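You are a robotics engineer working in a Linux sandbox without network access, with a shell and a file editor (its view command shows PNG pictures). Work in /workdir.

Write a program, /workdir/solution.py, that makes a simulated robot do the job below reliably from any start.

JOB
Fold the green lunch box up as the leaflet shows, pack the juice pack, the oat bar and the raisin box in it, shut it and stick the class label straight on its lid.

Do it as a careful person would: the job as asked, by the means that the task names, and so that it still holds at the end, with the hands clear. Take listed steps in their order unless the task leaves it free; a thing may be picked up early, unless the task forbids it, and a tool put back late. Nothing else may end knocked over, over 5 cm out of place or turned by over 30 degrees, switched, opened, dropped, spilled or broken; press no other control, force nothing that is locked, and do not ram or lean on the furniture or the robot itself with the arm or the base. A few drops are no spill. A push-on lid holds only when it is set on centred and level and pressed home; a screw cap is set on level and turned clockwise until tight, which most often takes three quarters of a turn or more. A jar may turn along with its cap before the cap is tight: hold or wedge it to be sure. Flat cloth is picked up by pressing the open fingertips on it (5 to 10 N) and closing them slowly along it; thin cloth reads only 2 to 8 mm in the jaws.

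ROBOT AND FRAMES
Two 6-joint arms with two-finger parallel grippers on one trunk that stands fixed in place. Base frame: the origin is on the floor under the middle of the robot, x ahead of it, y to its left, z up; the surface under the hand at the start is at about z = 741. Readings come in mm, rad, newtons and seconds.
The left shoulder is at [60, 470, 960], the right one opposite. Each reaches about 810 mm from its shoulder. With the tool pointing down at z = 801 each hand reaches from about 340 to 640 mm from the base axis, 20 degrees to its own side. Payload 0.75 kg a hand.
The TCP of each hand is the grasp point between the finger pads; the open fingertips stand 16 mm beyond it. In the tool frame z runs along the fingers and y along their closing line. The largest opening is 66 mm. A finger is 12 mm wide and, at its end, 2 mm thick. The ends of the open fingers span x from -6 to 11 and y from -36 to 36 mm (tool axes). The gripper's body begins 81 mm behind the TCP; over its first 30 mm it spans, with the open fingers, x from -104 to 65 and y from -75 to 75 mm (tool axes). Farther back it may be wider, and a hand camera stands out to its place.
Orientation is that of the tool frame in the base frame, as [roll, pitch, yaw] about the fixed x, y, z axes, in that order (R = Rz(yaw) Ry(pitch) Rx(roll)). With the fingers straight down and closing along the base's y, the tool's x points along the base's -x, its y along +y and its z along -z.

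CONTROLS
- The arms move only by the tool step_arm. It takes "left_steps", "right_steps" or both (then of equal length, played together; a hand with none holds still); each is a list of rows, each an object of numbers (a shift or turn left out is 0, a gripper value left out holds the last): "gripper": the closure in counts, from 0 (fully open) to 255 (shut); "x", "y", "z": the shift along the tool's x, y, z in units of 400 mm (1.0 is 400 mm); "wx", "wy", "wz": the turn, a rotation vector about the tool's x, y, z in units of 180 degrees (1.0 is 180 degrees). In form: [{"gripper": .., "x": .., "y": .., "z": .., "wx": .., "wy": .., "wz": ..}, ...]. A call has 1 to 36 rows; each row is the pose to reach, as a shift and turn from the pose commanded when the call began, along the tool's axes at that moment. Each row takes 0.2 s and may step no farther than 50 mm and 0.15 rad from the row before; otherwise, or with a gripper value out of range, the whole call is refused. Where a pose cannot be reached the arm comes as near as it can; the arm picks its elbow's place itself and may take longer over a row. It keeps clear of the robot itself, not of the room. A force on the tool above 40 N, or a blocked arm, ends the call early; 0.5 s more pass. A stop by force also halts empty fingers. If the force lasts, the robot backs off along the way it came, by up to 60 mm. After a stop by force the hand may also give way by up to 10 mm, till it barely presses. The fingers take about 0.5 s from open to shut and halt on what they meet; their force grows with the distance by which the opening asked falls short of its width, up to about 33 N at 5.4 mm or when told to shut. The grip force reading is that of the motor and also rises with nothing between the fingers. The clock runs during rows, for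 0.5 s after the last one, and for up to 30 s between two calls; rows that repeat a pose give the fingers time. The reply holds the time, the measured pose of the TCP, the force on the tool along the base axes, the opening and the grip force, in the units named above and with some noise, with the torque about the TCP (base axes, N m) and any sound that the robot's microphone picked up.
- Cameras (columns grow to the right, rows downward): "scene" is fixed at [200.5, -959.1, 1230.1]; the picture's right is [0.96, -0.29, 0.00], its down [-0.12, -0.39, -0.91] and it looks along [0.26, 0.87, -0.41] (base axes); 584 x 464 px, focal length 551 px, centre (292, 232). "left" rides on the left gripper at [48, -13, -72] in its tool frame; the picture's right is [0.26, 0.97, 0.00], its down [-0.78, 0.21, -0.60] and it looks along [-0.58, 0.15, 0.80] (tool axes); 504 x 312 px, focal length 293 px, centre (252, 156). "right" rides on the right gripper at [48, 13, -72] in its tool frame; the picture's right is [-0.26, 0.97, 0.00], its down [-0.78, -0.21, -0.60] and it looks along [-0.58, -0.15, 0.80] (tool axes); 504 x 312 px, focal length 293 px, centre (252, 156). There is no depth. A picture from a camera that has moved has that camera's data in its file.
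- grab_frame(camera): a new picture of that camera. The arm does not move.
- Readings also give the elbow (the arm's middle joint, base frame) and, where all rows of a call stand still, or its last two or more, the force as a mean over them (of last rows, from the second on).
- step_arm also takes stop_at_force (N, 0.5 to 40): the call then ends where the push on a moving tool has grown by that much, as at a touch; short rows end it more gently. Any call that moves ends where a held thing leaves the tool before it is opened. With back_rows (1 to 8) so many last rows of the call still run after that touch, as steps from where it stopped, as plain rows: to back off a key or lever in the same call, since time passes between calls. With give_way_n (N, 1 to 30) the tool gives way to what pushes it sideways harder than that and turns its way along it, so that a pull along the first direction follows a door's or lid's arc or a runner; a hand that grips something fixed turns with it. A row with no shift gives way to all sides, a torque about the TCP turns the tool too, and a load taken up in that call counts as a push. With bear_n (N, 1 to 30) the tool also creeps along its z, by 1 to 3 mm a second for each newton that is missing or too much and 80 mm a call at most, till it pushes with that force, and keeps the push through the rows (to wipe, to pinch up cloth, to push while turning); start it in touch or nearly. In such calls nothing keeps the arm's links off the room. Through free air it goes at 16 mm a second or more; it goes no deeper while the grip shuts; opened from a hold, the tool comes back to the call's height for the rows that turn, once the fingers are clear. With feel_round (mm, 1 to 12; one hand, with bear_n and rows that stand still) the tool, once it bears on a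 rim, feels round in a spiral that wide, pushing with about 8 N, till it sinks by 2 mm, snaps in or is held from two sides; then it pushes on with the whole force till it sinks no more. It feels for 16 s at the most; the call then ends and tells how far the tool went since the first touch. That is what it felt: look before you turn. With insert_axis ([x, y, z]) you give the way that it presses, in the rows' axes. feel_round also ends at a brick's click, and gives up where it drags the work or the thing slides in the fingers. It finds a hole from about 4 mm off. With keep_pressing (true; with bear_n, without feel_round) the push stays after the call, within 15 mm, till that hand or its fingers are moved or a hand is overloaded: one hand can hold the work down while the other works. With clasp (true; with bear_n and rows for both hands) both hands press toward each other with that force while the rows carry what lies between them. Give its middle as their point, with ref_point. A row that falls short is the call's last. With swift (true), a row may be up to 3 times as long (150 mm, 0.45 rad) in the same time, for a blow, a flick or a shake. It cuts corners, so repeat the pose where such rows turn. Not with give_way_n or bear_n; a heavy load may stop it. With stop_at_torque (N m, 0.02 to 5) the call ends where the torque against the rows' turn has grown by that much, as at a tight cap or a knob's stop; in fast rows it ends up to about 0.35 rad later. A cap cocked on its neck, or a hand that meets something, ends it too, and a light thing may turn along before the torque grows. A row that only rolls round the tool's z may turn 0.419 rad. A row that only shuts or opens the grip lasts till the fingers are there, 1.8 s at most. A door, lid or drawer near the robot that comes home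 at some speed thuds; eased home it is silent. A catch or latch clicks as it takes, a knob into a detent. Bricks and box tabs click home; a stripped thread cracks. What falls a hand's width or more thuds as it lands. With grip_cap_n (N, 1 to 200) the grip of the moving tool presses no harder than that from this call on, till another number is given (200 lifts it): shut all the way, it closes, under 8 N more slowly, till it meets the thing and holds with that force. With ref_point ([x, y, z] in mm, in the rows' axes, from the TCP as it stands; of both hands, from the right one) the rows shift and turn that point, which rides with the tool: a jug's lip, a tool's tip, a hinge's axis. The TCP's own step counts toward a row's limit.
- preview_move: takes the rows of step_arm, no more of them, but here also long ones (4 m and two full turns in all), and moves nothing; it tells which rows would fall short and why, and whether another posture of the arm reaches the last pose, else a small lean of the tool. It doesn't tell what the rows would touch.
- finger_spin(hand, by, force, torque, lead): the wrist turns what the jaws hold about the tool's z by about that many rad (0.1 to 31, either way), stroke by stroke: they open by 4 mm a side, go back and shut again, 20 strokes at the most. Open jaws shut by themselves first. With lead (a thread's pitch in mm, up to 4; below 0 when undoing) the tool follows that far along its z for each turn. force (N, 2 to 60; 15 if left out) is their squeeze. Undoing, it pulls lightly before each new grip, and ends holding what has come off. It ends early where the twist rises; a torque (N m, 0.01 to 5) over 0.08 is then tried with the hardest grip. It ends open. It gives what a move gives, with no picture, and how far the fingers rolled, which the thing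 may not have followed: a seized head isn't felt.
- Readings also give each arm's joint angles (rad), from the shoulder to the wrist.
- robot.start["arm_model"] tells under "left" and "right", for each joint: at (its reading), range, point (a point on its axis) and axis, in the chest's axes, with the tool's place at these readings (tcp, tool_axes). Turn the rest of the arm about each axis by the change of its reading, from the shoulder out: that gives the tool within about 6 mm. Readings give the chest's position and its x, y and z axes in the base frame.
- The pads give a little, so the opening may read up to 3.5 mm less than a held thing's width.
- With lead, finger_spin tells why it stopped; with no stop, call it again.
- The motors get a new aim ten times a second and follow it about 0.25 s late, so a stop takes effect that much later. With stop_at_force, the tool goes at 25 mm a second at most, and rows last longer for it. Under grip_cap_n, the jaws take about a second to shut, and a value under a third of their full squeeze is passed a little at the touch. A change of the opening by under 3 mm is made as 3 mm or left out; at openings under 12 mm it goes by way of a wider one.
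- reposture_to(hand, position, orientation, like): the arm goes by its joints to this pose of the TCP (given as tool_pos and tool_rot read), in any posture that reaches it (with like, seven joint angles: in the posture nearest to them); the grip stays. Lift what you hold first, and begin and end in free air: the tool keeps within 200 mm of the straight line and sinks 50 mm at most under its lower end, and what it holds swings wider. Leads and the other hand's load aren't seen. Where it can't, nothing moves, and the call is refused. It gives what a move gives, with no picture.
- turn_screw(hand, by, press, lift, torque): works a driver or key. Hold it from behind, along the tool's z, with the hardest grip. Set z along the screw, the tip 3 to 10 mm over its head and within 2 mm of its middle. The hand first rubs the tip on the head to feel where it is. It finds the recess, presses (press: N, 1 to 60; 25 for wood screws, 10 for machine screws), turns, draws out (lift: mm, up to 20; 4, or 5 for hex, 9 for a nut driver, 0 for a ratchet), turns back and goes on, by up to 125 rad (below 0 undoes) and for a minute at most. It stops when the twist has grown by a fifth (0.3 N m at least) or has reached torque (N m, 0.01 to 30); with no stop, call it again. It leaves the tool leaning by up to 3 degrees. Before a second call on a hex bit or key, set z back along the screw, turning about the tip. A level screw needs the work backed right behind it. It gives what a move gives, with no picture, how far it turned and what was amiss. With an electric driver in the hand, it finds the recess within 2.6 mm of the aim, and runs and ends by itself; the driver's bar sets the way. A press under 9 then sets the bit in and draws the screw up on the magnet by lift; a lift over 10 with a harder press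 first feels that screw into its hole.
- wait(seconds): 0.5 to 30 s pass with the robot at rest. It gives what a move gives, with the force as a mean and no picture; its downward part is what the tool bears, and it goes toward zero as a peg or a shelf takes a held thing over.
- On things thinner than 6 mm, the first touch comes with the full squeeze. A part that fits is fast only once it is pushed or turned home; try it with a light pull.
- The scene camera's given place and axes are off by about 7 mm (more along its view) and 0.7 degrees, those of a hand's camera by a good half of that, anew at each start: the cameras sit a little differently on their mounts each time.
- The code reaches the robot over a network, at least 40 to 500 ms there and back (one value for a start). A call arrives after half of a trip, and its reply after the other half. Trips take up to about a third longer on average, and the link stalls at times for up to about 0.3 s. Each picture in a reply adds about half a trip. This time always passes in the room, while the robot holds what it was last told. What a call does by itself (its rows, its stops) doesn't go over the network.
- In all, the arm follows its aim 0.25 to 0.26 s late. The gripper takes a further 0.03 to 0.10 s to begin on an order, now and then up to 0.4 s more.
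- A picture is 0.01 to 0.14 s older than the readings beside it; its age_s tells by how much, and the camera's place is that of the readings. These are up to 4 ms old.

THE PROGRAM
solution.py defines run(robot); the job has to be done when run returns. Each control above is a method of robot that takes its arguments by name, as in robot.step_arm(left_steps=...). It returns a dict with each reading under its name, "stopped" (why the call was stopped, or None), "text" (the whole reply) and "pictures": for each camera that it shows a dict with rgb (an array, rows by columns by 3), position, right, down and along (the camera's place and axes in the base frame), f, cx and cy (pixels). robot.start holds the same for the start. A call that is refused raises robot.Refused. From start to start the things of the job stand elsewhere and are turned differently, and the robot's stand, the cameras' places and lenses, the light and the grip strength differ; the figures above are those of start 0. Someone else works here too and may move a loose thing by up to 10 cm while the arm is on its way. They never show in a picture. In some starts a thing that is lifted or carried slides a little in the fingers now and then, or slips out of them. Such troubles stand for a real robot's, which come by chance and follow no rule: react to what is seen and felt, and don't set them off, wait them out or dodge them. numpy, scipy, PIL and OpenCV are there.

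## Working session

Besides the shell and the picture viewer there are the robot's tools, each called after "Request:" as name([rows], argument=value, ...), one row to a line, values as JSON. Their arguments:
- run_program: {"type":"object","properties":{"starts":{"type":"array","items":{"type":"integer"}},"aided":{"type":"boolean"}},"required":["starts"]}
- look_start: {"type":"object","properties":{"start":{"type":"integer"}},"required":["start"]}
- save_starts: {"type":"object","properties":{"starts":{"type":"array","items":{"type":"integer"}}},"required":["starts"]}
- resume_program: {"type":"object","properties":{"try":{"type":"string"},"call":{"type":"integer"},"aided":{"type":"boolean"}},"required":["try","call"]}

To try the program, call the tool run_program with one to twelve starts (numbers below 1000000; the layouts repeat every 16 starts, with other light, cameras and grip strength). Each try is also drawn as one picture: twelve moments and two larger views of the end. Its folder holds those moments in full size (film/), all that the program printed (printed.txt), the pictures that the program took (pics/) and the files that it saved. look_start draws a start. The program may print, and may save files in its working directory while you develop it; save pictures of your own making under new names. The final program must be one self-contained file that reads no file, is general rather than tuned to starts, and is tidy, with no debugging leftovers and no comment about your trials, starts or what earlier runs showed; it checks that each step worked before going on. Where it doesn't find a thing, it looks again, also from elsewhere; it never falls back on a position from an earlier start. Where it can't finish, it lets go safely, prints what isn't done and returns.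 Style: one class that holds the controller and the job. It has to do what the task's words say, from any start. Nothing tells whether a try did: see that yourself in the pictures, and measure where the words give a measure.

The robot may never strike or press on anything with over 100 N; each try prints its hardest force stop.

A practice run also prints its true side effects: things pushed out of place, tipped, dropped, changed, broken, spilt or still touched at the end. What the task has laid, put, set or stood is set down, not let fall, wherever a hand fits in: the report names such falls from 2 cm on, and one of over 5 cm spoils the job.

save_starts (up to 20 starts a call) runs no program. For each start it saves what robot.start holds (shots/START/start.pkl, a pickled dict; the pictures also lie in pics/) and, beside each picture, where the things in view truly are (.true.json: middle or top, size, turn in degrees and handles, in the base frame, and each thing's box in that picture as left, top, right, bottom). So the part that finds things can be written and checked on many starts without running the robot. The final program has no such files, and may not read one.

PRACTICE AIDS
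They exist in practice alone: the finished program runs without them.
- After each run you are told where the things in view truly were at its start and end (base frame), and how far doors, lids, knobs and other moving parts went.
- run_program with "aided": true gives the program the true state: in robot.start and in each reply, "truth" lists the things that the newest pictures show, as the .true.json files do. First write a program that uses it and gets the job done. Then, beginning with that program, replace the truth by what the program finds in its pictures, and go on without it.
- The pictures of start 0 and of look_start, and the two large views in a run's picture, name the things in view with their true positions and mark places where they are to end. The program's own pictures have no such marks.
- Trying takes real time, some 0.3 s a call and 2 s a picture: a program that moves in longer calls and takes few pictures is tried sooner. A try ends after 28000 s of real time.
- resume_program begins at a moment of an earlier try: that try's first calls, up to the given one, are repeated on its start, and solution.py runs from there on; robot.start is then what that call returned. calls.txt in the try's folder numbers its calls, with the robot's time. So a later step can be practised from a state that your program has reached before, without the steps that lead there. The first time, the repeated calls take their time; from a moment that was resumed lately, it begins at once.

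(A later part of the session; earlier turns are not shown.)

```bash
cd /workdir; cat > dev/core.py <<'EOF'
import glob,pickle,json,sys,time
SRC=''.join(open(f).read() for f in sorted(glob.glob('/workdir/dev/src/*.py')))
open('/tmp/core_all.py','w').write(SRC)
exec(compile(SRC,'/tmp/core_all.py','exec'))
np.set_printoptions(precision=2,suppress=True,linewidth=200)
def fake(start): return LunchBoxJob(SimpleNamespace(start=start))
def overlay(j,v,state=None,k=2):
    state=j.state if state is None else state
    im=cv2.resize(np.uint8(np.clip(v.rgb,0,255))[...,::-1],None,fx=k,fy=k,interpolation=cv2.INTER_CUBIC)
    P,u,n,w,_=j.edges(v,state,j.panels)
    if len(u):
        o,c=j.match(v,u,n,1)
        for a,oo,cc in zip(u,o,c): cv2.circle(im,tuple(map(int,np.round((a+.5)*k-.5))),1,(0,255,255) if cc>.2 and abs(oo)<2 else (0,0,255),-1)
    return im
def sheet(ims,cols,out='/tmp/m.png'):
    h=max(i.shape[0] for i in ims);w=max(i.shape[1] for i in ims)
    W=np.zeros((h*((len(ims)+cols-1)//cols),w*min(cols,len(ims)),3),np.uint8)
    for k,i in enumerate(ims): W[h*(k//cols):][:i.shape[0],w*(k%cols):][:,:i.shape[1]]=i
    cv2.imwrite(out,W)
def truth(i):
    T={}
    for f in glob.glob(f'/workdir/shots/{i}/pics/*.true.json'):
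        for t in json.load(open(f))['things']: T[t['name']]=t
    return T
EOF
cat > /tmp/t.py <<'EOF'
import sys; sys.path.insert(0,'/workdir/dev')
from core import *
log=pickle.load(open('/workdir/runs/003_start11/log.pkl','rb'))
j=fake(log[0]['L'])
D=[]
for e in log:
    h=e['cam']
    if h=='scene': continue
    j.reply=e['L'];p=e['pic']
    M=turn(Z,-15 if h=='left' else 15)@frame(vec(50,0,-73),vec(-.597,0,.802),-X)
    C=frame(np.array(p['position']),np.array(p['along']),np.array(p['down']))
    q=j.inverse(h,[C@inv(M)],1)[0]; q2=j.inverse(h,[j.read_pose(h)],1)[0]
    D.append(np.r_[q-j.read_joints(h),q2-j.read_joints(h),q2-q]*1000)
print(np.mean(D,0),np.std(D,0),sep='\n'); print(p['position'],repr(p['along']),e['L']['right_joint angles'],e['L']['right_tool_rot'])
EOF
python /tmp/t.py
```

```text
[ 0.2   0.36 -1.26  0.1   1.48 -0.23  0.17 -0.53  0.8  -0.04 -0.68  0.01 -0.03 -0.89  2.07 -0.14 -2.16  0.24]
[1.03 2.52 4.68 1.67 2.44 3.43 0.75 0.76 1.29 1.5  1.17 1.63 1.01 2.46 4.68 1.95 2.71 4.58]
[492.  -82.  970.1] array([ 0.9 ,  0.13, -0.42]) [0.726, 0.808, 0.0, 0.827, -0.234, 1.047, 0.485] [-3.136, 0.509, -2.829]
```

```bash
cd /workdir; cat > /tmp/t.py <<'EOF'
import sys; sys.path.insert(0,'/workdir/dev')
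from core import *
log=pickle.load(open('/workdir/runs/003_start11/log.pkl','rb'))
j=fake(log[0]['L'])
for hh in HANDS:
  D=[]
  for e in log:
    h=e['cam']
    if h!=hh: continue
    j.reply=e['L'];p=e['pic']
    M=turn(Z,-15 if h=='left' else 15)@frame(vec(50,0,-73),vec(-.597,0,.802),-X)
    C=frame(np.array(p['position']),np.array(p['along']),np.array(p['down']))
    A=j.forward(h,j.read_joints(h))@M; B=j.read_pose(h)@M
    D.append(np.r_[turn_between(A,C),apply(inv(A),C[:3,3]),turn_between(B,C),apply(inv(B),C[:3,3])])
  D=np.array(D);print(np.median(D,0),1.48*np.median(abs(D-np.median(D,0)),0),np.abs(D).max(0),sep='\n')
print(list(p['along']))
EOF
python /tmp/t.py
```

```text
[ 0.   -0.09  0.06  0.48  0.18 -0.51  0.07 -0.11  0.11  0.47  0.16 -0.41]
[0.07 0.08 0.06 0.26 0.32 0.27 0.06 0.08 0.05 0.2  0.22 0.2 ]
[0.15 0.22 0.18 1.09 0.8  0.96 0.15 0.23 0.2  0.81 0.6  0.76]
[ 0.01  0.12 -0.08 -0.23  0.31  0.27  0.07  0.13 -0.12 -0.3   0.42  0.36]
[0.07 0.08 0.06 0.22 0.36 0.31 0.07 0.05 0.05 0.29 0.22 0.24]
[0.17 0.35 0.24 0.67 1.06 1.05 0.2  0.37 0.34 0.65 0.8  1.19]
[np.float64(0.899), np.float64(0.1263), np.float64(-0.4194)]
```

```bash
cd /workdir/dev/src && python - <<'EOF'
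p='00_head.py'; s=open(p).read()
s=s.replace("        self.mounts = {}\n","")
s=s.replace("TIP = vec(2.5, 0, 16)\n","TIP = vec(2.5, 0, 16)\nMOUNT = {hand: turn(Z, skew) @ frame(vec(50, 0, -73), vec(-0.597, 0, 0.802), -X) for hand, skew in zip(HANDS, (-15, 15))}\n")
s=s.replace("        self.hand = 'left'\n","        self.hand = 'left'\n        self.load = []\n")
open(p,'w').write(s)
p='30_sight.py'; s=open(p).read()
s=s.replace("mount = self.mounts.setdefault(camera, inv(self.read_pose(camera)) @ mount)","mount = inv(self.forward(camera, joints[camera])) @ mount")
open(p,'w').write(s)
EOF
cat > 40_plan.py <<'EOF'
    # ---- Planning ----

    def obstacles(self, hand, without=()):
        """Points on everything but the box and this arm."""
        other = HANDS[hand == 'left']
        return self.cloud(self.room_bodies(without) + self.arm_bodies(other, self.posture(other), OPEN)
                          + [(self.pedestal, shift(SHOULDER[hand]))])

    def clearance(self, hand, q, opening, points):
        """How far the arm, with what it carries, keeps from the points, the table and itself."""
        bodies = self.arm_bodies(hand, q, opening)
        bodies += [(body, bodies[0][1] @ pose) for body, pose in self.load]
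        lowest = min(apply(pose, body.corners)[:, 2].min() for body, pose in bodies)
        return min(lowest - self.state[TABLE], self.gap(bodies, points), self.gap(bodies[4:6], self.cloud(bodies[3:4])) + 5)

    def joint_rows(self, hand, start, goal):
        """Postures from start to goal, near enough to each other to be rows."""
        poses = [self.forward(hand, q) for q in np.linspace(start, goal, 9)]
        need = max(max(norm(b[:3, 3] - a[:3, 3]) / 34, norm(turn_between(a, b)) / 6.2) for a, b in zip(poses, poses[1:]))
        return np.linspace(start, goal, int(max(8 * need, np.abs(goal - start).max() / 0.25)) + 2)[1:]

    def route(self, hand, goal, opening):
        """A clear way to a posture, through raised postures if need be."""
        start = self.aim[hand] + self.offsets(hand)
        points = np.vstack([self.obstacles(hand), self.cloud(self.box_bodies())])
        ends = [self.clearance(hand, q, opening, points) - 2 for q in (start, goal)]
        for attempt in range(60):
            vias = [q - min(0.15 * attempt, 0.6) * vec(0, 1, 0, 0, 0, 0) + (attempt > 4) * self.random.normal(0, 0.2, 6)
                    for q in (start, goal)]
            if attempt > 4:
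                vias = [q + (via - q) * self.random.uniform(0.3, 1.3) for q, via in zip((start, goal), vias)]
            stops = [start] + [np.clip(via, JOINT_LOW, JOINT_HIGH) for via in vias if attempt] + [goal]
            qs = np.vstack([self.joint_rows(hand, a, b) for a, b in zip(stops, stops[1:])])
            if all(self.clearance(hand, qs[i], opening, points) > min(18, ends[0] + 3 * i, ends[1] + 3 * max(len(qs) - 2 - i, 0))
                   for i in self.random.permutation(len(qs))):
                return qs
        raise Setback('there is no clear way for the arm')

    def travel(self, hand, goal, opening=None):
        """Takes a hand to a true posture and makes it the working hand."""
        opening = self.opening[hand] if opening is None else opening
        qs = self.route(hand, goal, opening) - self.offsets(hand)
        self.hand = hand
        self.drive(hand, qs, [opening] * len(qs))
        if np.abs(self.read_joints(hand) - qs[-1]).max() > 0.2:
            self.reposture(hand, qs[-1])

    def park(self, hand):
        goal = vec(0.25 * JOINT_SIGN[hand][0] * -1, -0.9, 2.45, 0, 1.0, 0)
        if np.abs(self.posture(hand) - goal).max() > 0.15:
            self.travel(hand, goal, OPEN)

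    def look(self, target, toward=Z, distance=210.0, insist=4.0, hand=None):
        """A hand camera's picture of the target, from as near to the given side as is handy."""
        hand = hand or self.hand
        sides = [unit(toward)] + [vec(cos(a) * cos(e), sin(a) * cos(e), sin(e)) for e in (78, 60, 42) for a in range(0, 360, 30)]
        cameras = np.array([frame(target + distance * side, -side, vec(1, 0.1, 0.01)) @ turn(Z, roll)
                            for side in sides for roll in range(0, 360, 30)])
        qs = self.inverse(hand, cameras @ inv(MOUNT[hand]), 1)
        cost = norm(qs - self.posture(hand), axis=1) + insist * norm(cameras[:, :3, 2] + unit(toward), axis=1)
        points = np.vstack([self.obstacles(hand), self.cloud(self.box_bodies())])
        for i in np.argsort(cost):
            if self.joint_room(qs[i:i + 1]) > 0 and self.clearance(hand, qs[i], OPEN, points) > 22:
                self.travel(hand, qs[i], OPEN)
                return self.snap(hand)
        raise Setback('there is no place to look from')

    @staticmethod
    def at_tip(pose, opening, finger=0):
        """The waypoint that puts the tip of a finger (-1 or 1), or the point between the tips, at a pose."""
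        return pose @ shift(-TIP - finger * opening / 2 * Y), opening

    def stroke_is_clear(self, hand, qs, openings, things, panels):
        """The whole hand keeps off the things; all but the fingers keeps off the table and these panels."""
        return all(self.gap(self.arm_bodies(hand, qs[i], openings[i]), things) > 7 and self.clearance(hand, qs[i], None, panels) > 2
                   for i in self.random.permutation(len(qs)))

    def choose(self, make, variants, moving=(), touching=()):
        """The hand, first posture and variant for a stroke. make(**variant) gives its legs, each a list of waypoints."""
        panels = self.cloud(self.box_bodies(without=moving) or [(self.plate, np.eye(4))])
        options = []
        for rank, variant in enumerate(variants):
            waypoints = sum(make(**variant).values(), [])
            poses, openings = self.rows(waypoints[:1] + waypoints, swing=12)
            for hand, bend in itertools.product(self.workers, (1, -1)):
                qs = self.inverse(hand, poses, bend)
                room = self.joint_room(qs)
                if room > 0:
                    cost = 0.2 * rank / len(variants) - min(room, 0.25) + 0.01 * norm(qs[0] - self.posture(hand))
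                    options.append((cost, hand, qs, openings, variant))
        for _, hand, qs, openings, variant in sorted(options, key=lambda option: option[0]):
            if self.stroke_is_clear(hand, qs, openings, self.obstacles(hand, touching), panels):
                return hand, qs[0], variant
        return None

EOF
cat > /workdir/dev/harness.py <<'EOF'

import builtins,pickle,base64,zlib,time,traceback
np.set_printoptions(precision=1,suppress=True,linewidth=220)
_out=open('out.txt','w')
def print(*a): builtins.print(*a,file=_out,flush=True)
TN={'front':'front wall','back':'back wall','lid':'lid','flap':'tuck flap'}
for _s in SIDES:
    TN.update({f'{_s} front ear':f'{_s} front ear',f'{_s} back ear':f'{_s} back ear',f'{_s} outer':f'{_s} outer wall',f'{_s} top':f'{_s} wall top',f'{_s} inner':f'{_s} inner wall',f'{_s} wing':f'{_s} lid wing'})
def abbr(n): return ''.join(w[0] for w in n.split()) if ' ' in n else n[:2]
class Spy:
    def __init__(s,r): s.r=r; s.start=r.start; s.Refused=r.Refused; s.n=0; s.truth={}; s.new={}; s.note(r.start); s.log=[]
    def note(s,L):
        s.new={t['name'].replace('green lunch box ',''):t for t in L.get('truth') or []}; s.truth.update(s.new)
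    def __getattr__(s,name):
        def call(**k):
            L=getattr(s.r,name)(**k); s.n+=1; s.note(L)
            if name!='grab_frame':
                extra=[l for l in L['text'].split('\n') if not l.startswith(('left_','right_','t:','chest','left joints','right joints'))]
                if extra: print('  !',s.n,*extra)
            return L
        return call
KEEP=('aim','command','friction','opening','hand','things','casts','state','covariance','load','workers','table','memory')
class Dev(LunchBoxJob):
    verbose=0; cheat=False
    def __init__(s,robot):
        super().__init__(Spy(robot)); s.obs=[]; s.pics={}; s.ck={}
        if CKPT:
            d=pickle.loads(zlib.decompress(base64.b85decode(CKPT))); s.robot.n=d.pop('n'); s.robot.truth=d.pop('truth'); s.__dict__.update(d)
    def mark(s,name):
        s.ck[name]=pickle.dumps(dict({k:getattr(s,k) for k in KEEP if hasattr(s,k)},n=s.robot.n,truth=s.robot.truth)); print('== MARK',name,s.robot.n,'t',s.reply['t'],'cpu',round(time.process_time()))
    def prepare(s,cam,pic):
        v=super().prepare(cam,pic); v.n=s.robot.n
        s.pics[v.n,cam]=dict(pic={k:x for k,x in pic.items() if k!='rgb'},reply={k:x for k,x in s.reply.items() if k not in('pictures','truth','text','arm_model')},truth=s.robot.new,state=s.state.copy())
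        return v
    def brief(s,T=None):
        T=s.robot.new if T is None else T; b=T.get('green lunch box'); o=''
        if b: o='d%s %.1f t%s '%(apply(inv(s.footing()),vec(*b['centre'])-1.5*Z),wrap(b['yaw']-s.state[YAW]),b['tilt'])
        return o+' '.join('%s=%.0f'%(abbr(n),T[t]['now']) for n,t in TN.items() if t in T and abs(T[t]['now']-s.angle(n))>1.5)
    def observe(s,views,doubts=(),*a,**k):
        s.obs.append(dict(views=[(v.n,v.camera) for v in views],doubts=doubts,a=a,k=k,state=s.state.copy(),cov=s.covariance.copy(),things=pickle.dumps({n:(t.body.corners,t.pose) for n,t in s.things.items()}),casts={c:[np.median(x,0)] if x else [] for c,x in s.casts.items()},truth=dict(s.robot.truth)))
        old=s.state.copy(); ok=super().observe(views,doubts,*a,**k); T={}
        for v in views: T.update(s.pics[v.n,v.camera]['truth'])
        s.obs[-1].update(after=s.state.copy(),seen=T,ok=ok)
        print('obs%d'%(len(s.obs)-1),views[-1].n,''.join(v.camera[0] for v in views),'ok' if ok else 'FAIL','%d/%d'%s.quality[::-1],'mv %.0f %.0f'%(norm((s.state-old)[:2]),(s.state-old)[YAW]),' '.join('%s:%.0f'%(abbr(n) if n!='floor' else 'tip',s.angle(n)) for n,p in s.panels.items() if abs(s.state-old)[p.index]>2),'|',s.brief(T))
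        if s.cheat:
            for n,t in TN.items():
                if t in T and abs(T[t]['now']-s.angle(n))>3: s.state[s.panels[n].index]=T[t]['now']
        return ok
    def move(s,w,*a,**k):
        try: super().move(w,*a,**k)
        finally:
            if s.verbose:
                R=s.footing()[:3,:3]
                print('  mv',s.robot.n,'err',(apply(s.tool(),TIP)-apply(w[-1][0],TIP))@R,'F',(np.array(s.reply[s.hand+'_contact_force'])@R).round(),'w %.0f/%.1f %.0f'%(w[-1][1],s.width(),s.reply[s.hand+'_gripper_force']),s.brief())
    def true_things(s):
        T=s.robot.truth
        for n,(size,_) in FOOD.items():
            if n in T: s.things[n]=SimpleNamespace(body=solid(corners(*np.outer(size,(-.5,.5)))),pose=shift(T[n]['centre'])@turn(Z,T[n]['yaw']))
        if 'class label' in T:
            t=T['class label']; s.things['feeder']=SimpleNamespace(body=solid(corners((-60,60),(-42,102),(-75,2))),pose=shift(t['centre'])@turn(Z,t['yaw']))
def run(robot):
    j=Dev(robot)
    try: test(j)
    except Exception: print(traceback.format_exc()[-900:])
    finally:
        j.mark('end'); pickle.dump(dict(obs=j.obs,pics=j.pics,ck=j.ck),open('log.pkl','wb'))
EOF
cat > /workdir/dev/build.py <<'EOF'
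# usage: build.py [try mark] < test.py
import sys,glob,pickle,base64,zlib
src=''.join(open(f).read() for f in sorted(glob.glob('/workdir/dev/src/*.py')))
ck=''
if len(sys.argv)>2:
    d=glob.glob(f'/workdir/runs/{sys.argv[1]}*')[0]; b=pickle.load(open(d+'/log.pkl','rb'))['ck'][sys.argv[2]]
    ck=base64.b85encode(zlib.compress(b)).decode(); print('resume',d.split('/')[-1],pickle.loads(b)['n'])
t=sys.stdin.read(); open('/workdir/dev/last_test.py','w').write(t)
s=src+'\nCKPT=%r\n'%ck+open('/workdir/dev/harness.py').read()+t
compile(s,'s','exec'); open('/workdir/solution.py','w').write(s)
EOF
cat >> /workdir/dev/core.py <<'EOF'
class Replay:
    def __init__(s,name):
        s.dir=sorted(glob.glob(f'/workdir/runs/{name}*'))[-1]; s.log=pickle.load(open(s.dir+'/log.pkl','rb')); s.j=fake(next(iter(s.log['pics'].values()))['reply']); s.j.workers=list(HANDS)
    def view(s,n,cam):
        e=s.log['pics'][n,cam]; s.j.reply=e['reply']
        return s.j.prepare(cam,dict(e['pic'],rgb=cv2.imread(f'{s.dir}/pics/{n:03d}_{cam}.png')[...,::-1]))
    def load(s,k):
        o=s.o=s.log['obs'][k]; j=s.j; j.state=o['state'].copy(); j.covariance=o['cov'].copy(); j.casts={c:list(x)*5 for c,x in o['casts'].items()}
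        j.things={n:SimpleNamespace(body=solid(c),pose=p) for n,(c,p) in pickle.loads(o['things']).items()}
        return [s.view(*v) for v in o['views']]
    def at(s,mark):
        d=pickle.loads(s.log['ck'][mark]); s.j.__dict__.update(d); j=s.j
        for h in HANDS: j.reply=dict(j.reply,**{h+'_joint angles':np.insert(j.aim[h]*JOINT_SIGN[h],2,0)})
        return j
EOF
cat > /workdir/dev/ov.py <<'EOF'
# ov.py try scale cols obs... : overlays of the logged result (r suffix: redo)
import sys; sys.path.insert(0,'/workdir/dev')
from core import *
R=Replay(sys.argv[1]); ims=[]
for a in sys.argv[4:]:
    V=R.load(int(a.rstrip('rh')))
    if 'r' in a: print(R.j.observe(V,R.o['doubts'],*R.o['a'],**R.o['k']),R.j.quality,R.j.state[:21])
    else: R.j.state=R.o['after']
    ims+=[overlay(R.j,v,k=float(sys.argv[2])) for v in V if 'h' not in a or v.camera!='scene']
sheet(ims,int(sys.argv[3]))
EOF
cat > /tmp/t.py <<'EOF'
import sys; sys.path.insert(0,'/workdir/dev')
from core import *
ims=[]
for i in range(16):
    s=pickle.load(open(f'/workdir/shots/{i}/start.pkl','rb')); j=fake(s); t0=time.time()
    v=j.prepare('scene',s['pictures']['scene'])
    n,lab,st,cen=cv2.connectedComponentsWithStats(np.uint8(v.vote>0))
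    k=1+st[1:,4].argmax(); j.state[:3]=j.on_level(v,cen[k],j.state[TABLE])
    j.state=j.search([v],j.state,200,np.arange(0,360,10))
    ok=j.observe([v]); b=truth(i)['green lunch box']
    print(i,ok,np.round(j.quality),j.state[:3]+1.5*Z-b['centre'],round(wrap(j.state[YAW]-b['yaw']),1),np.sqrt(np.diag(j.covariance))[:4],round(time.time()-t0,1))
    if i in(0,7,10): ims.append(overlay(j,v,k=1))
sheet(ims,3)
EOF
python /tmp/t.py
```

```text
0 True [169. 127.] [-1.03 -9.14 -1.61] -0.5 [11.29 10.77  6.12  0.71] 0.5
1 True [140. 127.] [ 0.8   3.94 -8.78] -0.7 [11.72 10.79  5.83  0.69] 0.5
2 True [154. 126.] [-5.11  5.8  -4.12] 0.1 [11.37 11.64  6.13  0.71] 0.5
3 True [161. 133.] [-2.3  13.63  0.12] 0.4 [11.35 10.92  6.19  0.72] 0.5
4 True [144. 124.] [-10.79 -14.23  -2.74] -0.6 [11.46 11.1   5.79  0.7 ] 0.4
5 True [181. 151.] [ 6.93  3.17 -0.96] -0.8 [11.02 11.09  5.82  0.69] 0.5
6 True [163. 147.] [-0.22  3.44 -2.2 ] -0.0 [11.3  11.19  5.51  0.68] 0.5
7 False [150.  89.] [ 29.99 -29.53   2.5 ] -2.0 [50.   50.    8.   21.54] 0.6
8 True [162. 131.] [-6.8  -5.31 -0.98] 0.5 [11.56 11.79  5.79  0.7 ] 0.4
9 True [113.  95.] [16.31  5.9  -1.53] -0.5 [15.11 12.36  6.41  0.71] 0.5
10 True [134. 115.] [ 9.95  5.17 -0.07] -0.0 [10.95 11.5   6.09  0.69] 0.5
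11 True [188. 161.] [-2.88  9.44  4.44] -0.0 [10.76 10.32  5.86  0.69] 0.5
12 True [167. 132.] [ -2.56 -11.21   2.16] 0.2 [12.58 12.04  6.01  0.75] 0.5
13 True [157. 132.] [-9.86  4.92  3.59] -0.7 [12.07 11.95  5.54  0.71] 0.4
14 True [158. 120.] [ -0.22 -13.2    2.86] -0.2 [11.79 11.64  5.89  0.75] 0.5
15 True [186. 135.] [ 8.28 10.   -5.08] -0.5 [12.03 12.34  5.72  0.75] 0.4
```

```bash
cd /workdir/dev/src && python - <<'EOF'
p='30_sight.py'; s=open(p).read()
s=s.replace("""        offsets, clearness = self.match(view, pixels, normals, 1)
        return vec""","""        offsets, clearness = self.match(view, pixels, normals, 1)
        weights = weights * (self.sample(view.rgb, (pixels - 3 * normals)[None])[0].max(1) > 35)
        return vec""")
open(p,'w').write(s)
p='40_plan.py'; s=open(p).read()
s=s.replace("insist=4.0, hand=None):","insist=4.0, hand=None, roll=None):")
s=s.replace("""turn(Z, roll)
                            for side in sides for roll in range""","""turn(Z, spin)
                            for side in sides for spin in range""")
s=s.replace("""        points = np.vstack([self.obstacles(hand), self.cloud(self.box_bodies())])
        for i in np.argsort(cost):""","""        if roll is not None:
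            cost += 2 * np.abs(qs[:, 5] - roll)
        points = np.vstack([self.obstacles(hand), self.cloud(self.box_bodies())])
        for i in np.argsort(cost):""")
s=s.replace("vec(0.25 * JOINT_SIGN[hand][0] * -1, -0.9, 2.45, 0, 1.0, 0)","vec(0, -0.9, 2.45, 0, 1.0, 0)")
open(p,'w').write(s)
p='00_head.py'; s=open(p).read()
s=s.replace("        self.load = []\n","        self.workers = list(HANDS)\n        self.load = []\n")
open(p,'w').write(s)
EOF
cat > 50_survey.py <<'EOF'
    # ---- Finding the things ----

    def wake(self):
        """Raises both hands; this also tells exactly what pose they are commanded to."""
        for hand in HANDS:
            self.reposture(hand, self.read_joints(hand) - vec(0, 0.15, 0, 0, 0, 0))

    def find_blank(self):
        view = self.snap('scene')
        _, _, sizes, middles = cv2.connectedComponentsWithStats(np.uint8(view.vote > 0))
        self.state[:3] = self.on_level(view, middles[1 + sizes[1:, 4].argmax()], self.state[TABLE])
        self.state = self.search([view], self.state, 200, np.arange(0, 360, 10))
        return self.observe([view])

    def calibrate(self, hand):
        """Looks at the blank from many postures, which shows the arm's joint offsets."""
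        home = bearing(SHOULDER[hand] - self.state[:3])
        for spot, side, rise, distance, roll in (((0, 50), 0, 65, 330, 0), ((-120, 0), 70, 45, 200, -1.2), ((-90, 140), 160, 65, 180, -2.6),
                                                 ((110, 110), 0, 80, 170, -2.6), ((130, -50), -90, 45, 180, 0), ((-110, -80), -70, 45, 170, 1.4),
                                                 ((120, 60), 90, 70, 170, 2.6), ((-120, 70), 0, 50, 170, 1.2)):
            toward = vec(cos(home + side) * cos(rise), sin(home + side) * cos(rise), sin(rise))
            view = self.look(apply(self.footing(), vec(*spot, 0)), toward, distance, hand=hand, roll=roll)
            self.observe([view], scales=(8, 5, 2.5, 1, 1))

EOF
cd /workdir; python dev/build.py <<'EOF'
def test(j):
    j.true_things(); j.wake(); j.find_blank()
    for h in HANDS: j.park(h)
    j.find_blank(); j.true_things()
    j.workers=[h for h in HANDS if norm((SHOULDER[h]-j.state[:3])[:2])<680]
    for h in j.workers:
        j.calibrate(h); j.park(h)
        np.set_printoptions(precision=2); print(j.state[BLOCK[h]:][:13],j.state[:4]); print(np.sqrt(np.diag(j.covariance))[BLOCK[h]:][:13],np.sqrt(np.diag(j.covariance))[:4]); np.set_printoptions(precision=1)
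EOF
```

```text
(no output)
```

Request:
run_program(starts=[12,11], aided=true)

```text
start 12: the program ran to its end; ended at 3 s after 3 calls; force stops 0; side effects: none; picture: runs/024_start12/film.png
truly, at the start (base frame, mm): green lunch box middle [413.0, 209.0, 737.0], turned -55.0 degrees; juice pack middle [436.0, -248.0, 750.0], turned -49.0 degrees; green lunch box inside top [416.0, 212.0, 738.0], turned -55.0 degrees; oat bar middle [576.0, -106.0, 744.0], turned 146.0 degrees; raisin box middle [448.0, -85.0, 744.0], turned 93.0 degrees; class label middle [435.0, 546.0, 811.0], turned -91.0 degrees; green lunch box left back ear middle [410.0, 353.0, 737.0], turned to 0.0 degrees (shut 90.0, open 0.0); green lunch box back wall middle [480.0, 257.0, 737.0], turned to -0.0 degrees (shut 90.0, open 0.0); green lunch box left outer wall middle [339.0, 313.0, 737.0], turned to -0.0 degrees (shut 90.0, open 0.0); green lunch box left wall top middle [320.0, 340.0, 737.0], turned to 0.0 degrees (shut 90.0, open 0.0); green lunch box left lid wing middle [484.0, 393.0, 737.0], turned to 0.0 degrees (shut 90.0, open 0.0); green lunch box lid middle [547.0, 305.0, 737.0], turned to -0.0 degrees (shut 90.0, open 0.0); green lunch box right front ear middle [415.0, 65.0, 737.0], turned to -0.0 degrees (shut 90.0, open 0.0); green lunch box left inner wall middle [302.0, 365.0, 737.0], turned to 0.0 degrees (shut 90.0, open 0.0); green lunch box left front ear middle [277.0, 259.0, 737.0], turned to -0.0 degrees (shut 90.0, open 0.0); green lunch box front wall middle [345.0, 161.0, 737.0], turned to 0.0 degrees (shut 90.0, open 0.0)
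truly, at the end (base frame, mm): green lunch box middle [413.0, 209.0, 737.0], turned -55.0 degrees; juice pack middle [436.0, -248.0, 750.0], turned -49.0 degrees; green lunch box inside top [416.0, 212.0, 738.0], turned -55.0 degrees; oat bar middle [576.0, -106.0, 744.0], turned 146.0 degrees; raisin box middle [448.0, -85.0, 744.0], turned 93.0 degrees; class label middle [435.0, 546.0, 811.0], turned -91.0 degrees; green lunch box left back ear middle [410.0, 353.0, 737.0], turned to 0.0 degrees (shut 90.0, open 0.0); green lunch box left outer wall middle [339.0, 313.0, 737.0], turned to -0.0 degrees (shut 90.0, open 0.0); green lunch box back wall middle [480.0, 257.0, 737.0], turned to -0.0 degrees (shut 90.0, open 0.0); green lunch box left wall top middle [320.0, 340.0, 737.0], turned to 0.0 degrees (shut 90.0, open 0.0); green lunch box left lid wing middle [484.0, 393.0, 737.0], turned to 0.0 degrees (shut 90.0, open 0.0); green lunch box left inner wall middle [302.0, 365.0, 737.0], turned to 0.0 degrees (shut 90.0, open 0.0); green lunch box lid middle [547.0, 305.0, 737.0], turned to -0.0 degrees (shut 90.0, open 0.0); green lunch box left front ear middle [277.0, 259.0, 737.0], turned to -0.0 degrees (shut 90.0, open 0.0); green lunch box front wall middle [345.0, 161.0, 737.0], turned to 0.0 degrees (shut 90.0, open 0.0); green lunch box right front ear middle [415.0, 65.0, 737.0], turned to -0.0 degrees (shut 90.0, open 0.0)
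truly, parts that move: green lunch box left back ear turns from 90 (shut) to 0 (open) degrees: 0 at the start, 0 to 0 on the way, 0 at the end; green lunch box back wall turns from 90 (shut) to 0 (open) degrees: -0 at the start, -0 to -0 on the way, -0 at the end; green lunch box left outer wall turns from 90 (shut) to 0 (open) degrees: -0 at the start, -0 to -0 on the way, -0 at the end; green lunch box left wall top turns from 90 (shut) to 0 (open) degrees: 0 at the start, 0 to 0 on the way, 0 at the end; green lunch box left lid wing turns from 90 (shut) to 0 (open) degrees: 0 at the start, 0 to 0 on the way, 0 at the end; green lunch box lid turns from 90 (shut) to 0 (open) degrees: -0 at the start, -0 to -0 on the way, -0 at the end; green lunch box right front ear turns from 90 (shut) to 0 (open) degrees: -0 at the start, -0 to -0 on the way, -0 at the end; green lunch box left inner wall turns from 90 (shut) to 0 (open) degrees: 0 at the start, 0 to 0 on the way, 0 at the end

start 11: the program ran to its end; ended at 2 s after 3 calls; force stops 0; side effects: none; picture: runs/024_start11/film.png
truly, at the start (base frame, mm): green lunch box middle [377.0, -28.0, 735.0], turned -81.0 degrees; juice pack middle [428.0, -304.0, 749.0], turned -70.0 degrees; green lunch box inside top [381.0, -27.0, 737.0], turned -81.0 degrees; oat bar middle [562.0, -238.0, 742.0], turned -161.0 degrees; raisin box middle [548.0, -399.0, 743.0], turned 58.0 degrees; class label middle [521.0, 297.0, 809.0], turned -50.0 degrees; green lunch box left outer wall middle [357.0, 98.0, 735.0], turned to -0.0 degrees (shut 90.0, open 0.0); green lunch box left wall top middle [352.0, 130.0, 735.0], turned to 0.0 degrees (shut 90.0, open 0.0); green lunch box left inner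 wall middle [347.0, 161.0, 735.0], turned to 0.0 degrees (shut 90.0, open 0.0); green lunch box left front ear middle [278.0, 77.0, 735.0], turned to -0.0 degrees (shut 90.0, open 0.0); green lunch box right inner wall middle [406.0, -217.0, 735.0], turned to 0.0 degrees (shut 90.0, open 0.0); green lunch box left back ear middle [439.0, 102.0, 735.0], turned to 0.0 degrees (shut 90.0, open 0.0); green lunch box right wall top middle [401.0, -186.0, 735.0], turned to 0.0 degrees (shut 90.0, open 0.0); green lunch box front wall middle [295.0, -41.0, 735.0], turned to 0.0 degrees (shut 90.0, open 0.0); green lunch box right outer wall middle [396.0, -154.0, 735.0], turned to -0.0 degrees (shut 90.0, open 0.0); green lunch box right front ear middle [314.0, -158.0, 735.0], turned to -0.0 degrees (shut 90.0, open 0.0)
truly, at the end (base frame, mm): green lunch box middle [377.0, -28.0, 735.0], turned -81.0 degrees; juice pack middle [428.0, -304.0, 749.0], turned -70.0 degrees; green lunch box inside top [381.0, -27.0, 737.0], turned -81.0 degrees; oat bar middle [562.0, -238.0, 742.0], turned -161.0 degrees; raisin box middle [548.0, -399.0, 743.0], turned 58.0 degrees; class label middle [521.0, 297.0, 809.0], turned -50.0 degrees; green lunch box right inner wall middle [406.0, -217.0, 735.0], turned to 0.0 degrees (shut 90.0, open 0.0); green lunch box left outer wall middle [357.0, 98.0, 735.0], turned to -0.0 degrees (shut 90.0, open 0.0); green lunch box left wall top middle [352.0, 130.0, 735.0], turned to 0.0 degrees (shut 90.0, open 0.0); green lunch box left inner wall middle [347.0, 161.0, 735.0], turned to 0.0 degrees (shut 90.0, open 0.0); green lunch box left front ear middle [278.0, 77.0, 735.0], turned to -0.0 degrees (shut 90.0, open 0.0); green lunch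 box right wall top middle [401.0, -186.0, 735.0], turned to 0.0 degrees (shut 90.0, open 0.0); green lunch box left back ear middle [439.0, 102.0, 735.0], turned to 0.0 degrees (shut 90.0, open 0.0); green lunch box right front ear middle [314.0, -158.0, 735.0], turned to -0.0 degrees (shut 90.0, open 0.0); green lunch box right outer wall middle [396.0, -154.0, 735.0], turned to -0.0 degrees (shut 90.0, open 0.0); green lunch box front wall middle [295.0, -41.0, 735.0], turned to 0.0 degrees (shut 90.0, open 0.0)
truly, parts that move: green lunch box left outer wall turns from 90 (shut) to 0 (open) degrees: -0 at the start, -0 to -0 on the way, -0 at the end; green lunch box left wall top turns from 90 (shut) to 0 (open) degrees: 0 at the start, 0 to 0 on the way, 0 at the end; green lunch box left inner wall turns from 90 (shut) to 0 (open) degrees: 0 at the start, 0 to 0 on the way, 0 at the end; green lunch box left front ear turns from 90 (shut) to 0 (open) degrees: -0 at the start, -0 to -0 on the way, -0 at the end; green lunch box right inner wall turns from 90 (shut) to 0 (open) degrees: 0 at the start, 0 to 0 on the way, 0 at the end; green lunch box left back ear turns from 90 (shut) to 0 (open) degrees: 0 at the start, 0 to 0 on the way, 0 at the end; green lunch box right wall top turns from 90 (shut) to 0 (open) degrees: 0 at the start, 0 to 0 on the way, 0 at the end; green lunch box front wall turns from 90 (shut) to 0 (open) degrees: 0 at the start, 0 to 0 on the way, 0 at the end
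```

```bash
cd /workdir; cat runs/024_start12/out.txt; tail -5 runs/024_start11/out.txt; ls runs/024_start11/pics
```

```text
obs0 3 s ok 131/167 mv 27 -1  | d[-7.9  8.6 -2.2] -0.2 t0 
Traceback (most recent call last):
  File "solution.py", line 840, in run
    try: test(j)
         ~~~~^^^
  File "solution.py", line 846, in test
    for h in HANDS: j.park(h)
                    ~~~~~~^^^
  File "solution.py", line 705, in park
    self.travel(hand, goal, OPEN)
    ~~~~~~~~~~~^^^^^^^^^^^^^^^^^^
  File "solution.py", line 696, in travel
    qs = self.route(hand, goal, opening) - self.offsets(hand)
         ~~~~~~~~~~^^^^^^^^^^^^^^^^^^^^^
  File "solution.py", line 691, in route
    raise Setback('there is no clear way for the arm')
<run_path>.Setback: there is no clear way for the arm

== MARK end 3 t 2.1 cpu 1
  File "solution.py", line 691, in route
    raise Setback('there is no clear way for the arm')
<run_path>.Setback: there is no clear way for the arm

== MARK end 3 t 2.1 cpu 1
000_left.json
000_left.png
000_right.json
000_right.png
000_scene.json
000_scene.png
003_scene.json
003_scene.png
```

```bash
cd /workdir; sed -i 's/(0, UPPER_ARM + 25)), 25)/(140, UPPER_ARM + 25)), 25)/' dev/src/20_world.py
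cat > dev/mock.py <<'EOF'
# mock.py start... : runs solution.py's test on a kinematic stand-in (no physics, predictions are believed)
import sys,os,pickle,glob,json,time
os.makedirs('/tmp/mock',exist_ok=True); os.chdir('/tmp/mock')
def one(i):
    G={}; exec(compile(open('/workdir/solution.py').read(),'/workdir/solution.py','exec'),G); globals().update({k:v for k,v in G.items() if k not in('print','__builtins__')})
    J=G['LunchBoxJob']; T={}
    for f in glob.glob(f'/workdir/shots/{i%16}/pics/*.true.json'):
        for t in json.load(open(f))['things']: T[t['name']]=t
    class R:
        class Refused(Exception): pass
        def __init__(s):
            s.start=pickle.load(open(f'/workdir/shots/{i%16}/start.pkl','rb')); s.start['truth']=list(T.values()); s.L=dict(s.start,text='t:',truth=[]); j=J(s); s.cmd=j.command; s.q=j.aim; s.pics=0
        def put(s,h):
            P=s.cmd[h]; s.L=dict(s.L,**{h+'_tool_pos':list(P[:3,3]),h+'_tool_rot':list(Rotation.from_matrix(P[:3,:3]).as_euler('xyz')),h+'_joint angles':np.insert(s.q[h]*JOINT_SIGN[h],2,0)}); return s.L
        def goto(s,h,P,near):
            s.cmd[h]=P; s.q[h]=min((J.inverse(h,[P],b)[0] for b in(1,-1)),key=lambda q:norm(q-near))
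        def reposture_to(s,hand,position,orientation,like):
            P=shift(position);P[:3,:3]=Rotation.from_euler('xyz',orientation).as_matrix(); s.goto(hand,P,np.delete(like,2)*JOINT_SIGN[hand]); return s.put(hand)
        def step_arm(s,**k):
            for h in HANDS:
                B=s.cmd[h]
                for r in k.get(h+'_steps',[]):
                    P=B@shift(400*vec(r['x'],r['y'],r['z']))@turn(180*vec(r['wx'],r['wy'],r['wz']))
                    if norm(P[:3,3]-s.cmd[h][:3,3])>50 or norm(turn_between(P,s.cmd[h]))>8.59: raise s.Refused('row too long')
                    s.goto(h,P,s.q[h]); s.L['t']=round(s.L['t']+.2,1); s.L[h+'_gripper_width']=max(s.min_w,66*(1-r['gripper']/255))
                s.put(h)
            return s.L
        min_w=2.2
        def wait(s,**k): return s.L
        def grab_frame(s,camera): s.pics+=1; return dict(pictures=s.start['pictures'])
    def observe(s,views,*a,**k):
        s.quality=(1,1)
        if not hasattr(s,'got') and not G['CKPT']: b=T['green lunch box']; s.state[:3]=vec(*b['centre'])-1.5*Z; s.state[YAW]=b['yaw']; s.got=1
        return True
    J.observe=observe; prep=J.prepare; cache={}
    J.prepare=lambda s,c,p: cache.get(c) or cache.setdefault(c,prep(s,c,p))
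    r=R(); G['MOCK']=r
    if G['CKPT']:
        d=pickle.loads(zlib.decompress(base64.b85decode(G['CKPT']))); r.cmd=d['command']; r.q=d['aim']
        for h in HANDS: r.put(h)
        r.start=dict(r.L)
    t=time.time(); G['run'](r); o=open('out.txt').read().split('\n')
    print('START',i,'cpu',round(time.time()-t),'pics',r.pics); print('\n'.join(l for l in o if os.environ.get('V') or not l.startswith(('obs','  mv'))))
for i in sys.argv[1:]: one(int(i))
EOF
sed -i "s/^_out=open/MOCK=None\n_out=open/" dev/harness.py
python dev/build.py < <(cat dev/last_test.py); python dev/mock.py 12 11 10
```

```text
START 12 cpu 2 pics 10
[0. 0. 0. 0. 0. 0. 0. 0. 0. 0. 0. 0. 0.] [407.47 170.8  735.5  -53.  ]
[2.  2.  2.  2.  2.  2.  0.4 0.4 0.4 3.  3.  3.  0.7] [30. 30.  8.  8.]
== MARK end 24 t 36.4 cpu 2

START 11 cpu 3 pics 18
[0. 0. 0. 0. 0. 0. 0. 0. 0. 0. 0. 0. 0.] [377.21 -32.31 733.5  -81.  ]
[2.  2.  2.  2.  2.  2.  0.4 0.4 0.4 3.  3.  3.  0.7] [30. 30.  8.  8.]
)
                    ~~~~~~^^^
  File "/workdir/solution.py", line 705, in park
    self.travel(hand, goal, OPEN)
    ~~~~~~~~~~~^^^^^^^^^^^^^^^^^^
  File "/workdir/solution.py", line 698, in travel
    self.drive(hand, qs, [opening] * len(qs))
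    ~~~~~~~~~~^^^^^^^^^^^^^^^^^^^^^^^^^^^^^^^
  File "/workdir/solution.py", line 267, in drive
    self.reply = self.robot.step_arm(**{hand + '_steps': rows}, **options)
                 ~~~~~~~~~~~~~~~~~~~^^^^^^^^^^^^^^^^^^^^^^^^^^^^^^^^^^^^^^
  File "/workdir/solution.py", line 794, in call
    L=getattr(s.r,name)(**k); s.n+=1; s.note(L)
  File "/workdir/dev/mock.py", line 24, in step_arm
    if norm(P[:3,3]-s.cmd[h][:3,3])>50 or norm(turn_between(P,s.cmd[h]))>8.59: raise s.Refused('row too long')
                                                                               ^^^^^^^^^^^^^^^^^^^^^^^^^^^^^^^
one.<locals>.R.Refused: row too long

== MARK end 40 t 67.6 cpu 5

START 10 cpu 2 pics 10
[0. 0. 0. 0. 0. 0. 0. 0. 0. 0. 0. 0. 0.] [212.04 642.06 741.5  -23.  ]
[2.  2.  2.  2.  2.  2.  0.4 0.4 0.4 3.  3.  3.  0.7] [30. 30.  8.  8.]
== MARK end 24 t 41.2 cpu 7
```

```bash
cd /workdir; python - <<'EOF'
p='dev/src/10_arm.py'; s=open(p).read()
s=s.replace("""        for first in range(0, len(poses), 36):""","""        poses, openings = self.rows([(self.command[hand], self.opening[hand])] + list(zip(poses, openings)), 49, 8.4)
        for first in range(0, len(poses), 36):""")
open(p,'w').write(s)
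EOF
cp dev/last_test.py /tmp/lt.py; python dev/build.py < /tmp/lt.py; python dev/mock.py 11 | tail -2
```

```text
== MARK end 41 t 73.0 cpu 3
```

Request:
run_program(starts=[12], aided=true)

```text
start 12: the program ran to its end; ended at 52 s after 23 calls; force stops 0; side effects: none; picture: runs/025_start12/film.png
truly, at the start (base frame, mm): green lunch box middle [413.0, 209.0, 737.0], turned -55.0 degrees; juice pack middle [436.0, -248.0, 750.0], turned -49.0 degrees; green lunch box inside top [416.0, 212.0, 738.0], turned -55.0 degrees; oat bar middle [576.0, -106.0, 744.0], turned 146.0 degrees; raisin box middle [448.0, -85.0, 744.0], turned 93.0 degrees; class label middle [435.0, 546.0, 811.0], turned -91.0 degrees; green lunch box left back ear middle [410.0, 353.0, 737.0], turned to 0.0 degrees (shut 90.0, open 0.0); green lunch box back wall middle [480.0, 257.0, 737.0], turned to -0.0 degrees (shut 90.0, open 0.0); green lunch box left outer wall middle [339.0, 313.0, 737.0], turned to -0.0 degrees (shut 90.0, open 0.0); green lunch box left wall top middle [320.0, 340.0, 737.0], turned to 0.0 degrees (shut 90.0, open 0.0); green lunch box left lid wing middle [484.0, 393.0, 737.0], turned to 0.0 degrees (shut 90.0, open 0.0); green lunch box lid middle [547.0, 305.0, 737.0], turned to -0.0 degrees (shut 90.0, open 0.0); green lunch box right front ear middle [415.0, 65.0, 737.0], turned to -0.0 degrees (shut 90.0, open 0.0); green lunch box left inner wall middle [302.0, 365.0, 737.0], turned to 0.0 degrees (shut 90.0, open 0.0); green lunch box left front ear middle [277.0, 259.0, 737.0], turned to -0.0 degrees (shut 90.0, open 0.0); green lunch box front wall middle [345.0, 161.0, 737.0], turned to 0.0 degrees (shut 90.0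, open 0.0)
truly, at the end (base frame, mm): green lunch box middle [413.0, 209.0, 737.0], turned -55.0 degrees; juice pack middle [436.0, -248.0, 750.0], turned -49.0 degrees; green lunch box inside top [416.0, 212.0, 738.0], turned -55.0 degrees; oat bar middle [576.0, -106.0, 744.0], turned 146.0 degrees; raisin box middle [448.0, -85.0, 744.0], turned 93.0 degrees; class label middle [435.0, 546.0, 811.0], turned -91.0 degrees; green lunch box left inner wall middle [302.0, 365.0, 737.0], turned to 0.0 degrees (shut 90.0, open 0.0); green lunch box left wall top middle [320.0, 340.0, 737.0], turned to 0.0 degrees (shut 90.0, open 0.0); label feeder middle [478.0, 545.0, 773.0], turned -91.0 degrees; green lunch box left outer wall middle [339.0, 313.0, 737.0], turned to -0.0 degrees (shut 90.0, open 0.0); green lunch box left back ear middle [410.0, 353.0, 737.0], turned to 0.0 degrees (shut 90.0, open 0.0); green lunch box left front ear middle [277.0, 259.0, 737.0], turned to -0.0 degrees (shut 90.0, open 0.0); green lunch box left lid wing middle [484.0, 393.0, 737.0], turned to 0.0 degrees (shut 90.0, open 0.0); green lunch box back wall middle [480.0, 257.0, 737.0], turned to -0.0 degrees (shut 90.0, open 0.0); green lunch box lid middle [547.0, 305.0, 737.0], turned to -0.0 degrees (shut 90.0, open 0.0); green lunch box front wall middle [345.0, 161.0, 737.0], turned to 0.0 degrees (shut 90.0, open 0.0)
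truly, parts that move: green lunch box left back ear turns from 90 (shut) to 0 (open) degrees: 0 at the start, 0 to 0 on the way, 0 at the end; green lunch box back wall turns from 90 (shut) to 0 (open) degrees: -0 at the start, -0 to -0 on the way, -0 at the end; green lunch box left outer wall turns from 90 (shut) to 0 (open) degrees: -0 at the start, -0 to -0 on the way, -0 at the end; green lunch box left wall top turns from 90 (shut) to 0 (open) degrees: 0 at the start, 0 to 0 on the way, 0 at the end; green lunch box left lid wing turns from 90 (shut) to 0 (open) degrees: 0 at the start, 0 to 0 on the way, 0 at the end; green lunch box lid turns from 90 (shut) to 0 (open) degrees: -0 at the start, -0 to -0 on the way, -0 at the end; green lunch box right front ear turns from 90 (shut) to 0 (open) degrees: -0 at the start, -0 to -0 on the way, -0 at the end; green lunch box left inner wall turns from 90 (shut) to 0 (open) degrees: 0 at the start, 0 to 0 on the way, 0 at the end
```

```bash
cd /workdir; cat runs/025_start12/out.txt; python dev/ov.py 025 0.9 4 2 3 4 5 6 7 8 9
```

```text
obs0 3 s ok 131/167 mv 27 -1  | d[-7.9  8.6 -2.2] -0.2 t0 
obs1 6 s ok 107/136 mv 1 -0  | d[-2.2  5.7 -2. ] -0.2 t0 
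obs2 8 l ok 109/128 mv 1 0  | d[-2.   6.8 -1.9] -0.2 t0 
obs3 10 l ok 114/132 mv 3 -0  | d[-0.2  4.5 -2.1] -0.1 t0 
obs4 12 l ok 40/41 mv 0 0  | d[-0.   4.5 -2. ] -0.2 t0 
obs5 14 l ok 68/74 mv 2 -0  | d[-1.9  4.7 -2. ] -0.1 t0 
obs6 16 l ok 61/68 mv 1 0  | d[-1.1  4.9 -2.5] -0.2 t0 
obs7 18 l ok 71/76 mv 1 -0  | d[-1.2  3.8 -1. ] -0.1 t0 
obs8 20 l ok 58/64 mv 0 0  | d[-1.1  3.4 -0.5] -0.1 t0 
obs9 22 l ok 76/79 mv 0 0  | d[-1.   3.5 -0.4] -0.2 t0 
[ 0.52 -0.2  -0.22 -2.49  0.7   1.6   0.32 -0.1   0.07 -2.25 -1.52  1.35  0.05] [410.73 206.21 735.91 305.15]
[0.37 0.17 0.16 0.08 0.11 0.41 0.11 0.25 0.32 0.53 0.46 0.98 0.35] [1.89 2.33 1.2  0.37]
== MARK end 23 t 51.7 cpu 3[ WARN:0@0.325] global loadsave.cpp:275 findDecoder imread_('/workdir/runs/025_start12/pics/008_left.png'): can't open/read file: check file path/integrity
Traceback (most recent call last):
  File "/workdir/dev/ov.py", line 6, in <module>
    V=R.load(int(a.rstrip('rh')))
  File "/workdir/dev/core.py", line 34, in load
    return [s.view(*v) for v in o['views']]
            ~~~~~~^^^^
  File "/workdir/dev/core.py", line 30, in view
    return s.j.prepare(cam,dict(e['pic'],rgb=cv2.imread(f'{s.dir}/pics/{n:03d}_{cam}.png')[...,::-1]))
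                                             ~~~~~~~~~~~~~~~~~~~~~~~~~~~~~~~~~~~~~~~~~~~~~^^^^^^^^^^
TypeError: 'NoneType' object is not subscriptable
```

View /tmp/m.png

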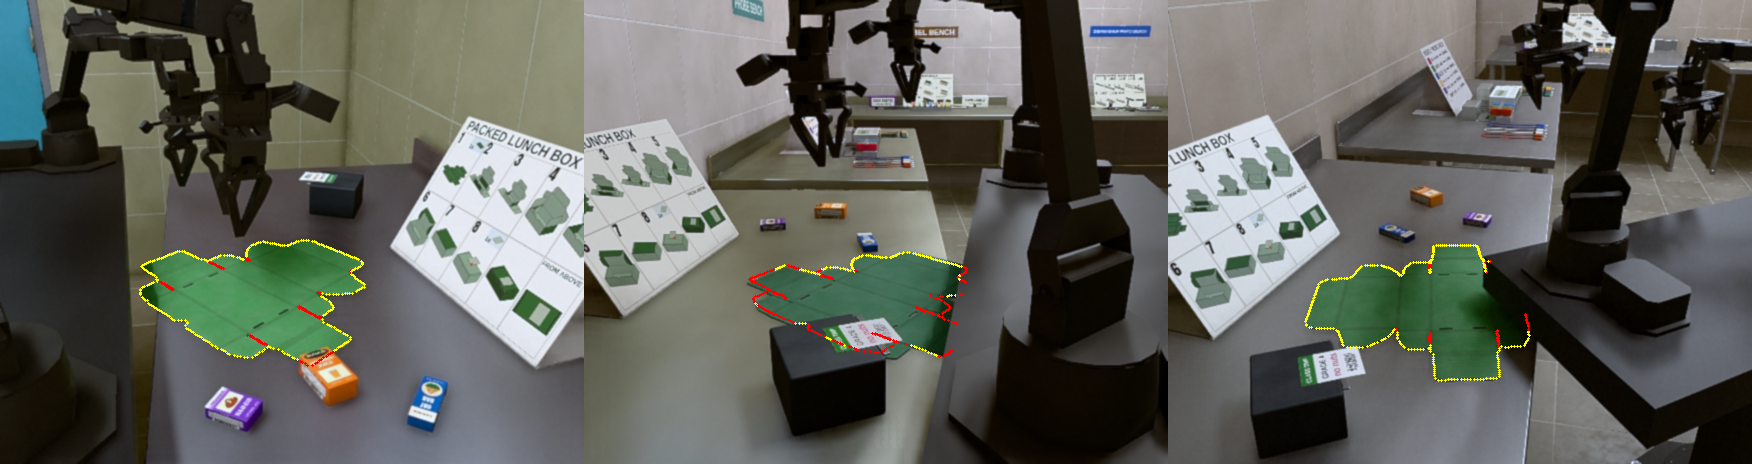

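```bash
cd /workdir; ls runs/025_start12/pics | grep png | tr '\n' ' '; head -12 runs/025_start12/calls.txt
```

```text
000_left.png 000_right.png 000_scene.png 003_scene.png 007_scene.png 009_left.png 012_left.png 015_left.png 017_left.png 020_left.png 022_left.png 025_left.png 028_left.png 1 1.1 s reposture_to
2 2.1 s reposture_to
3 2.3 s grab_frame
4 5.4 s step_arm
5 9.6 s step_arm
6 9.8 s grab_frame
7 12.9 s step_arm
8 13.1 s grab_frame
9 16.1 s step_arm
10 16.3 s grab_frame
11 21.4 s step_arm
12 21.6 s grab_frame
```

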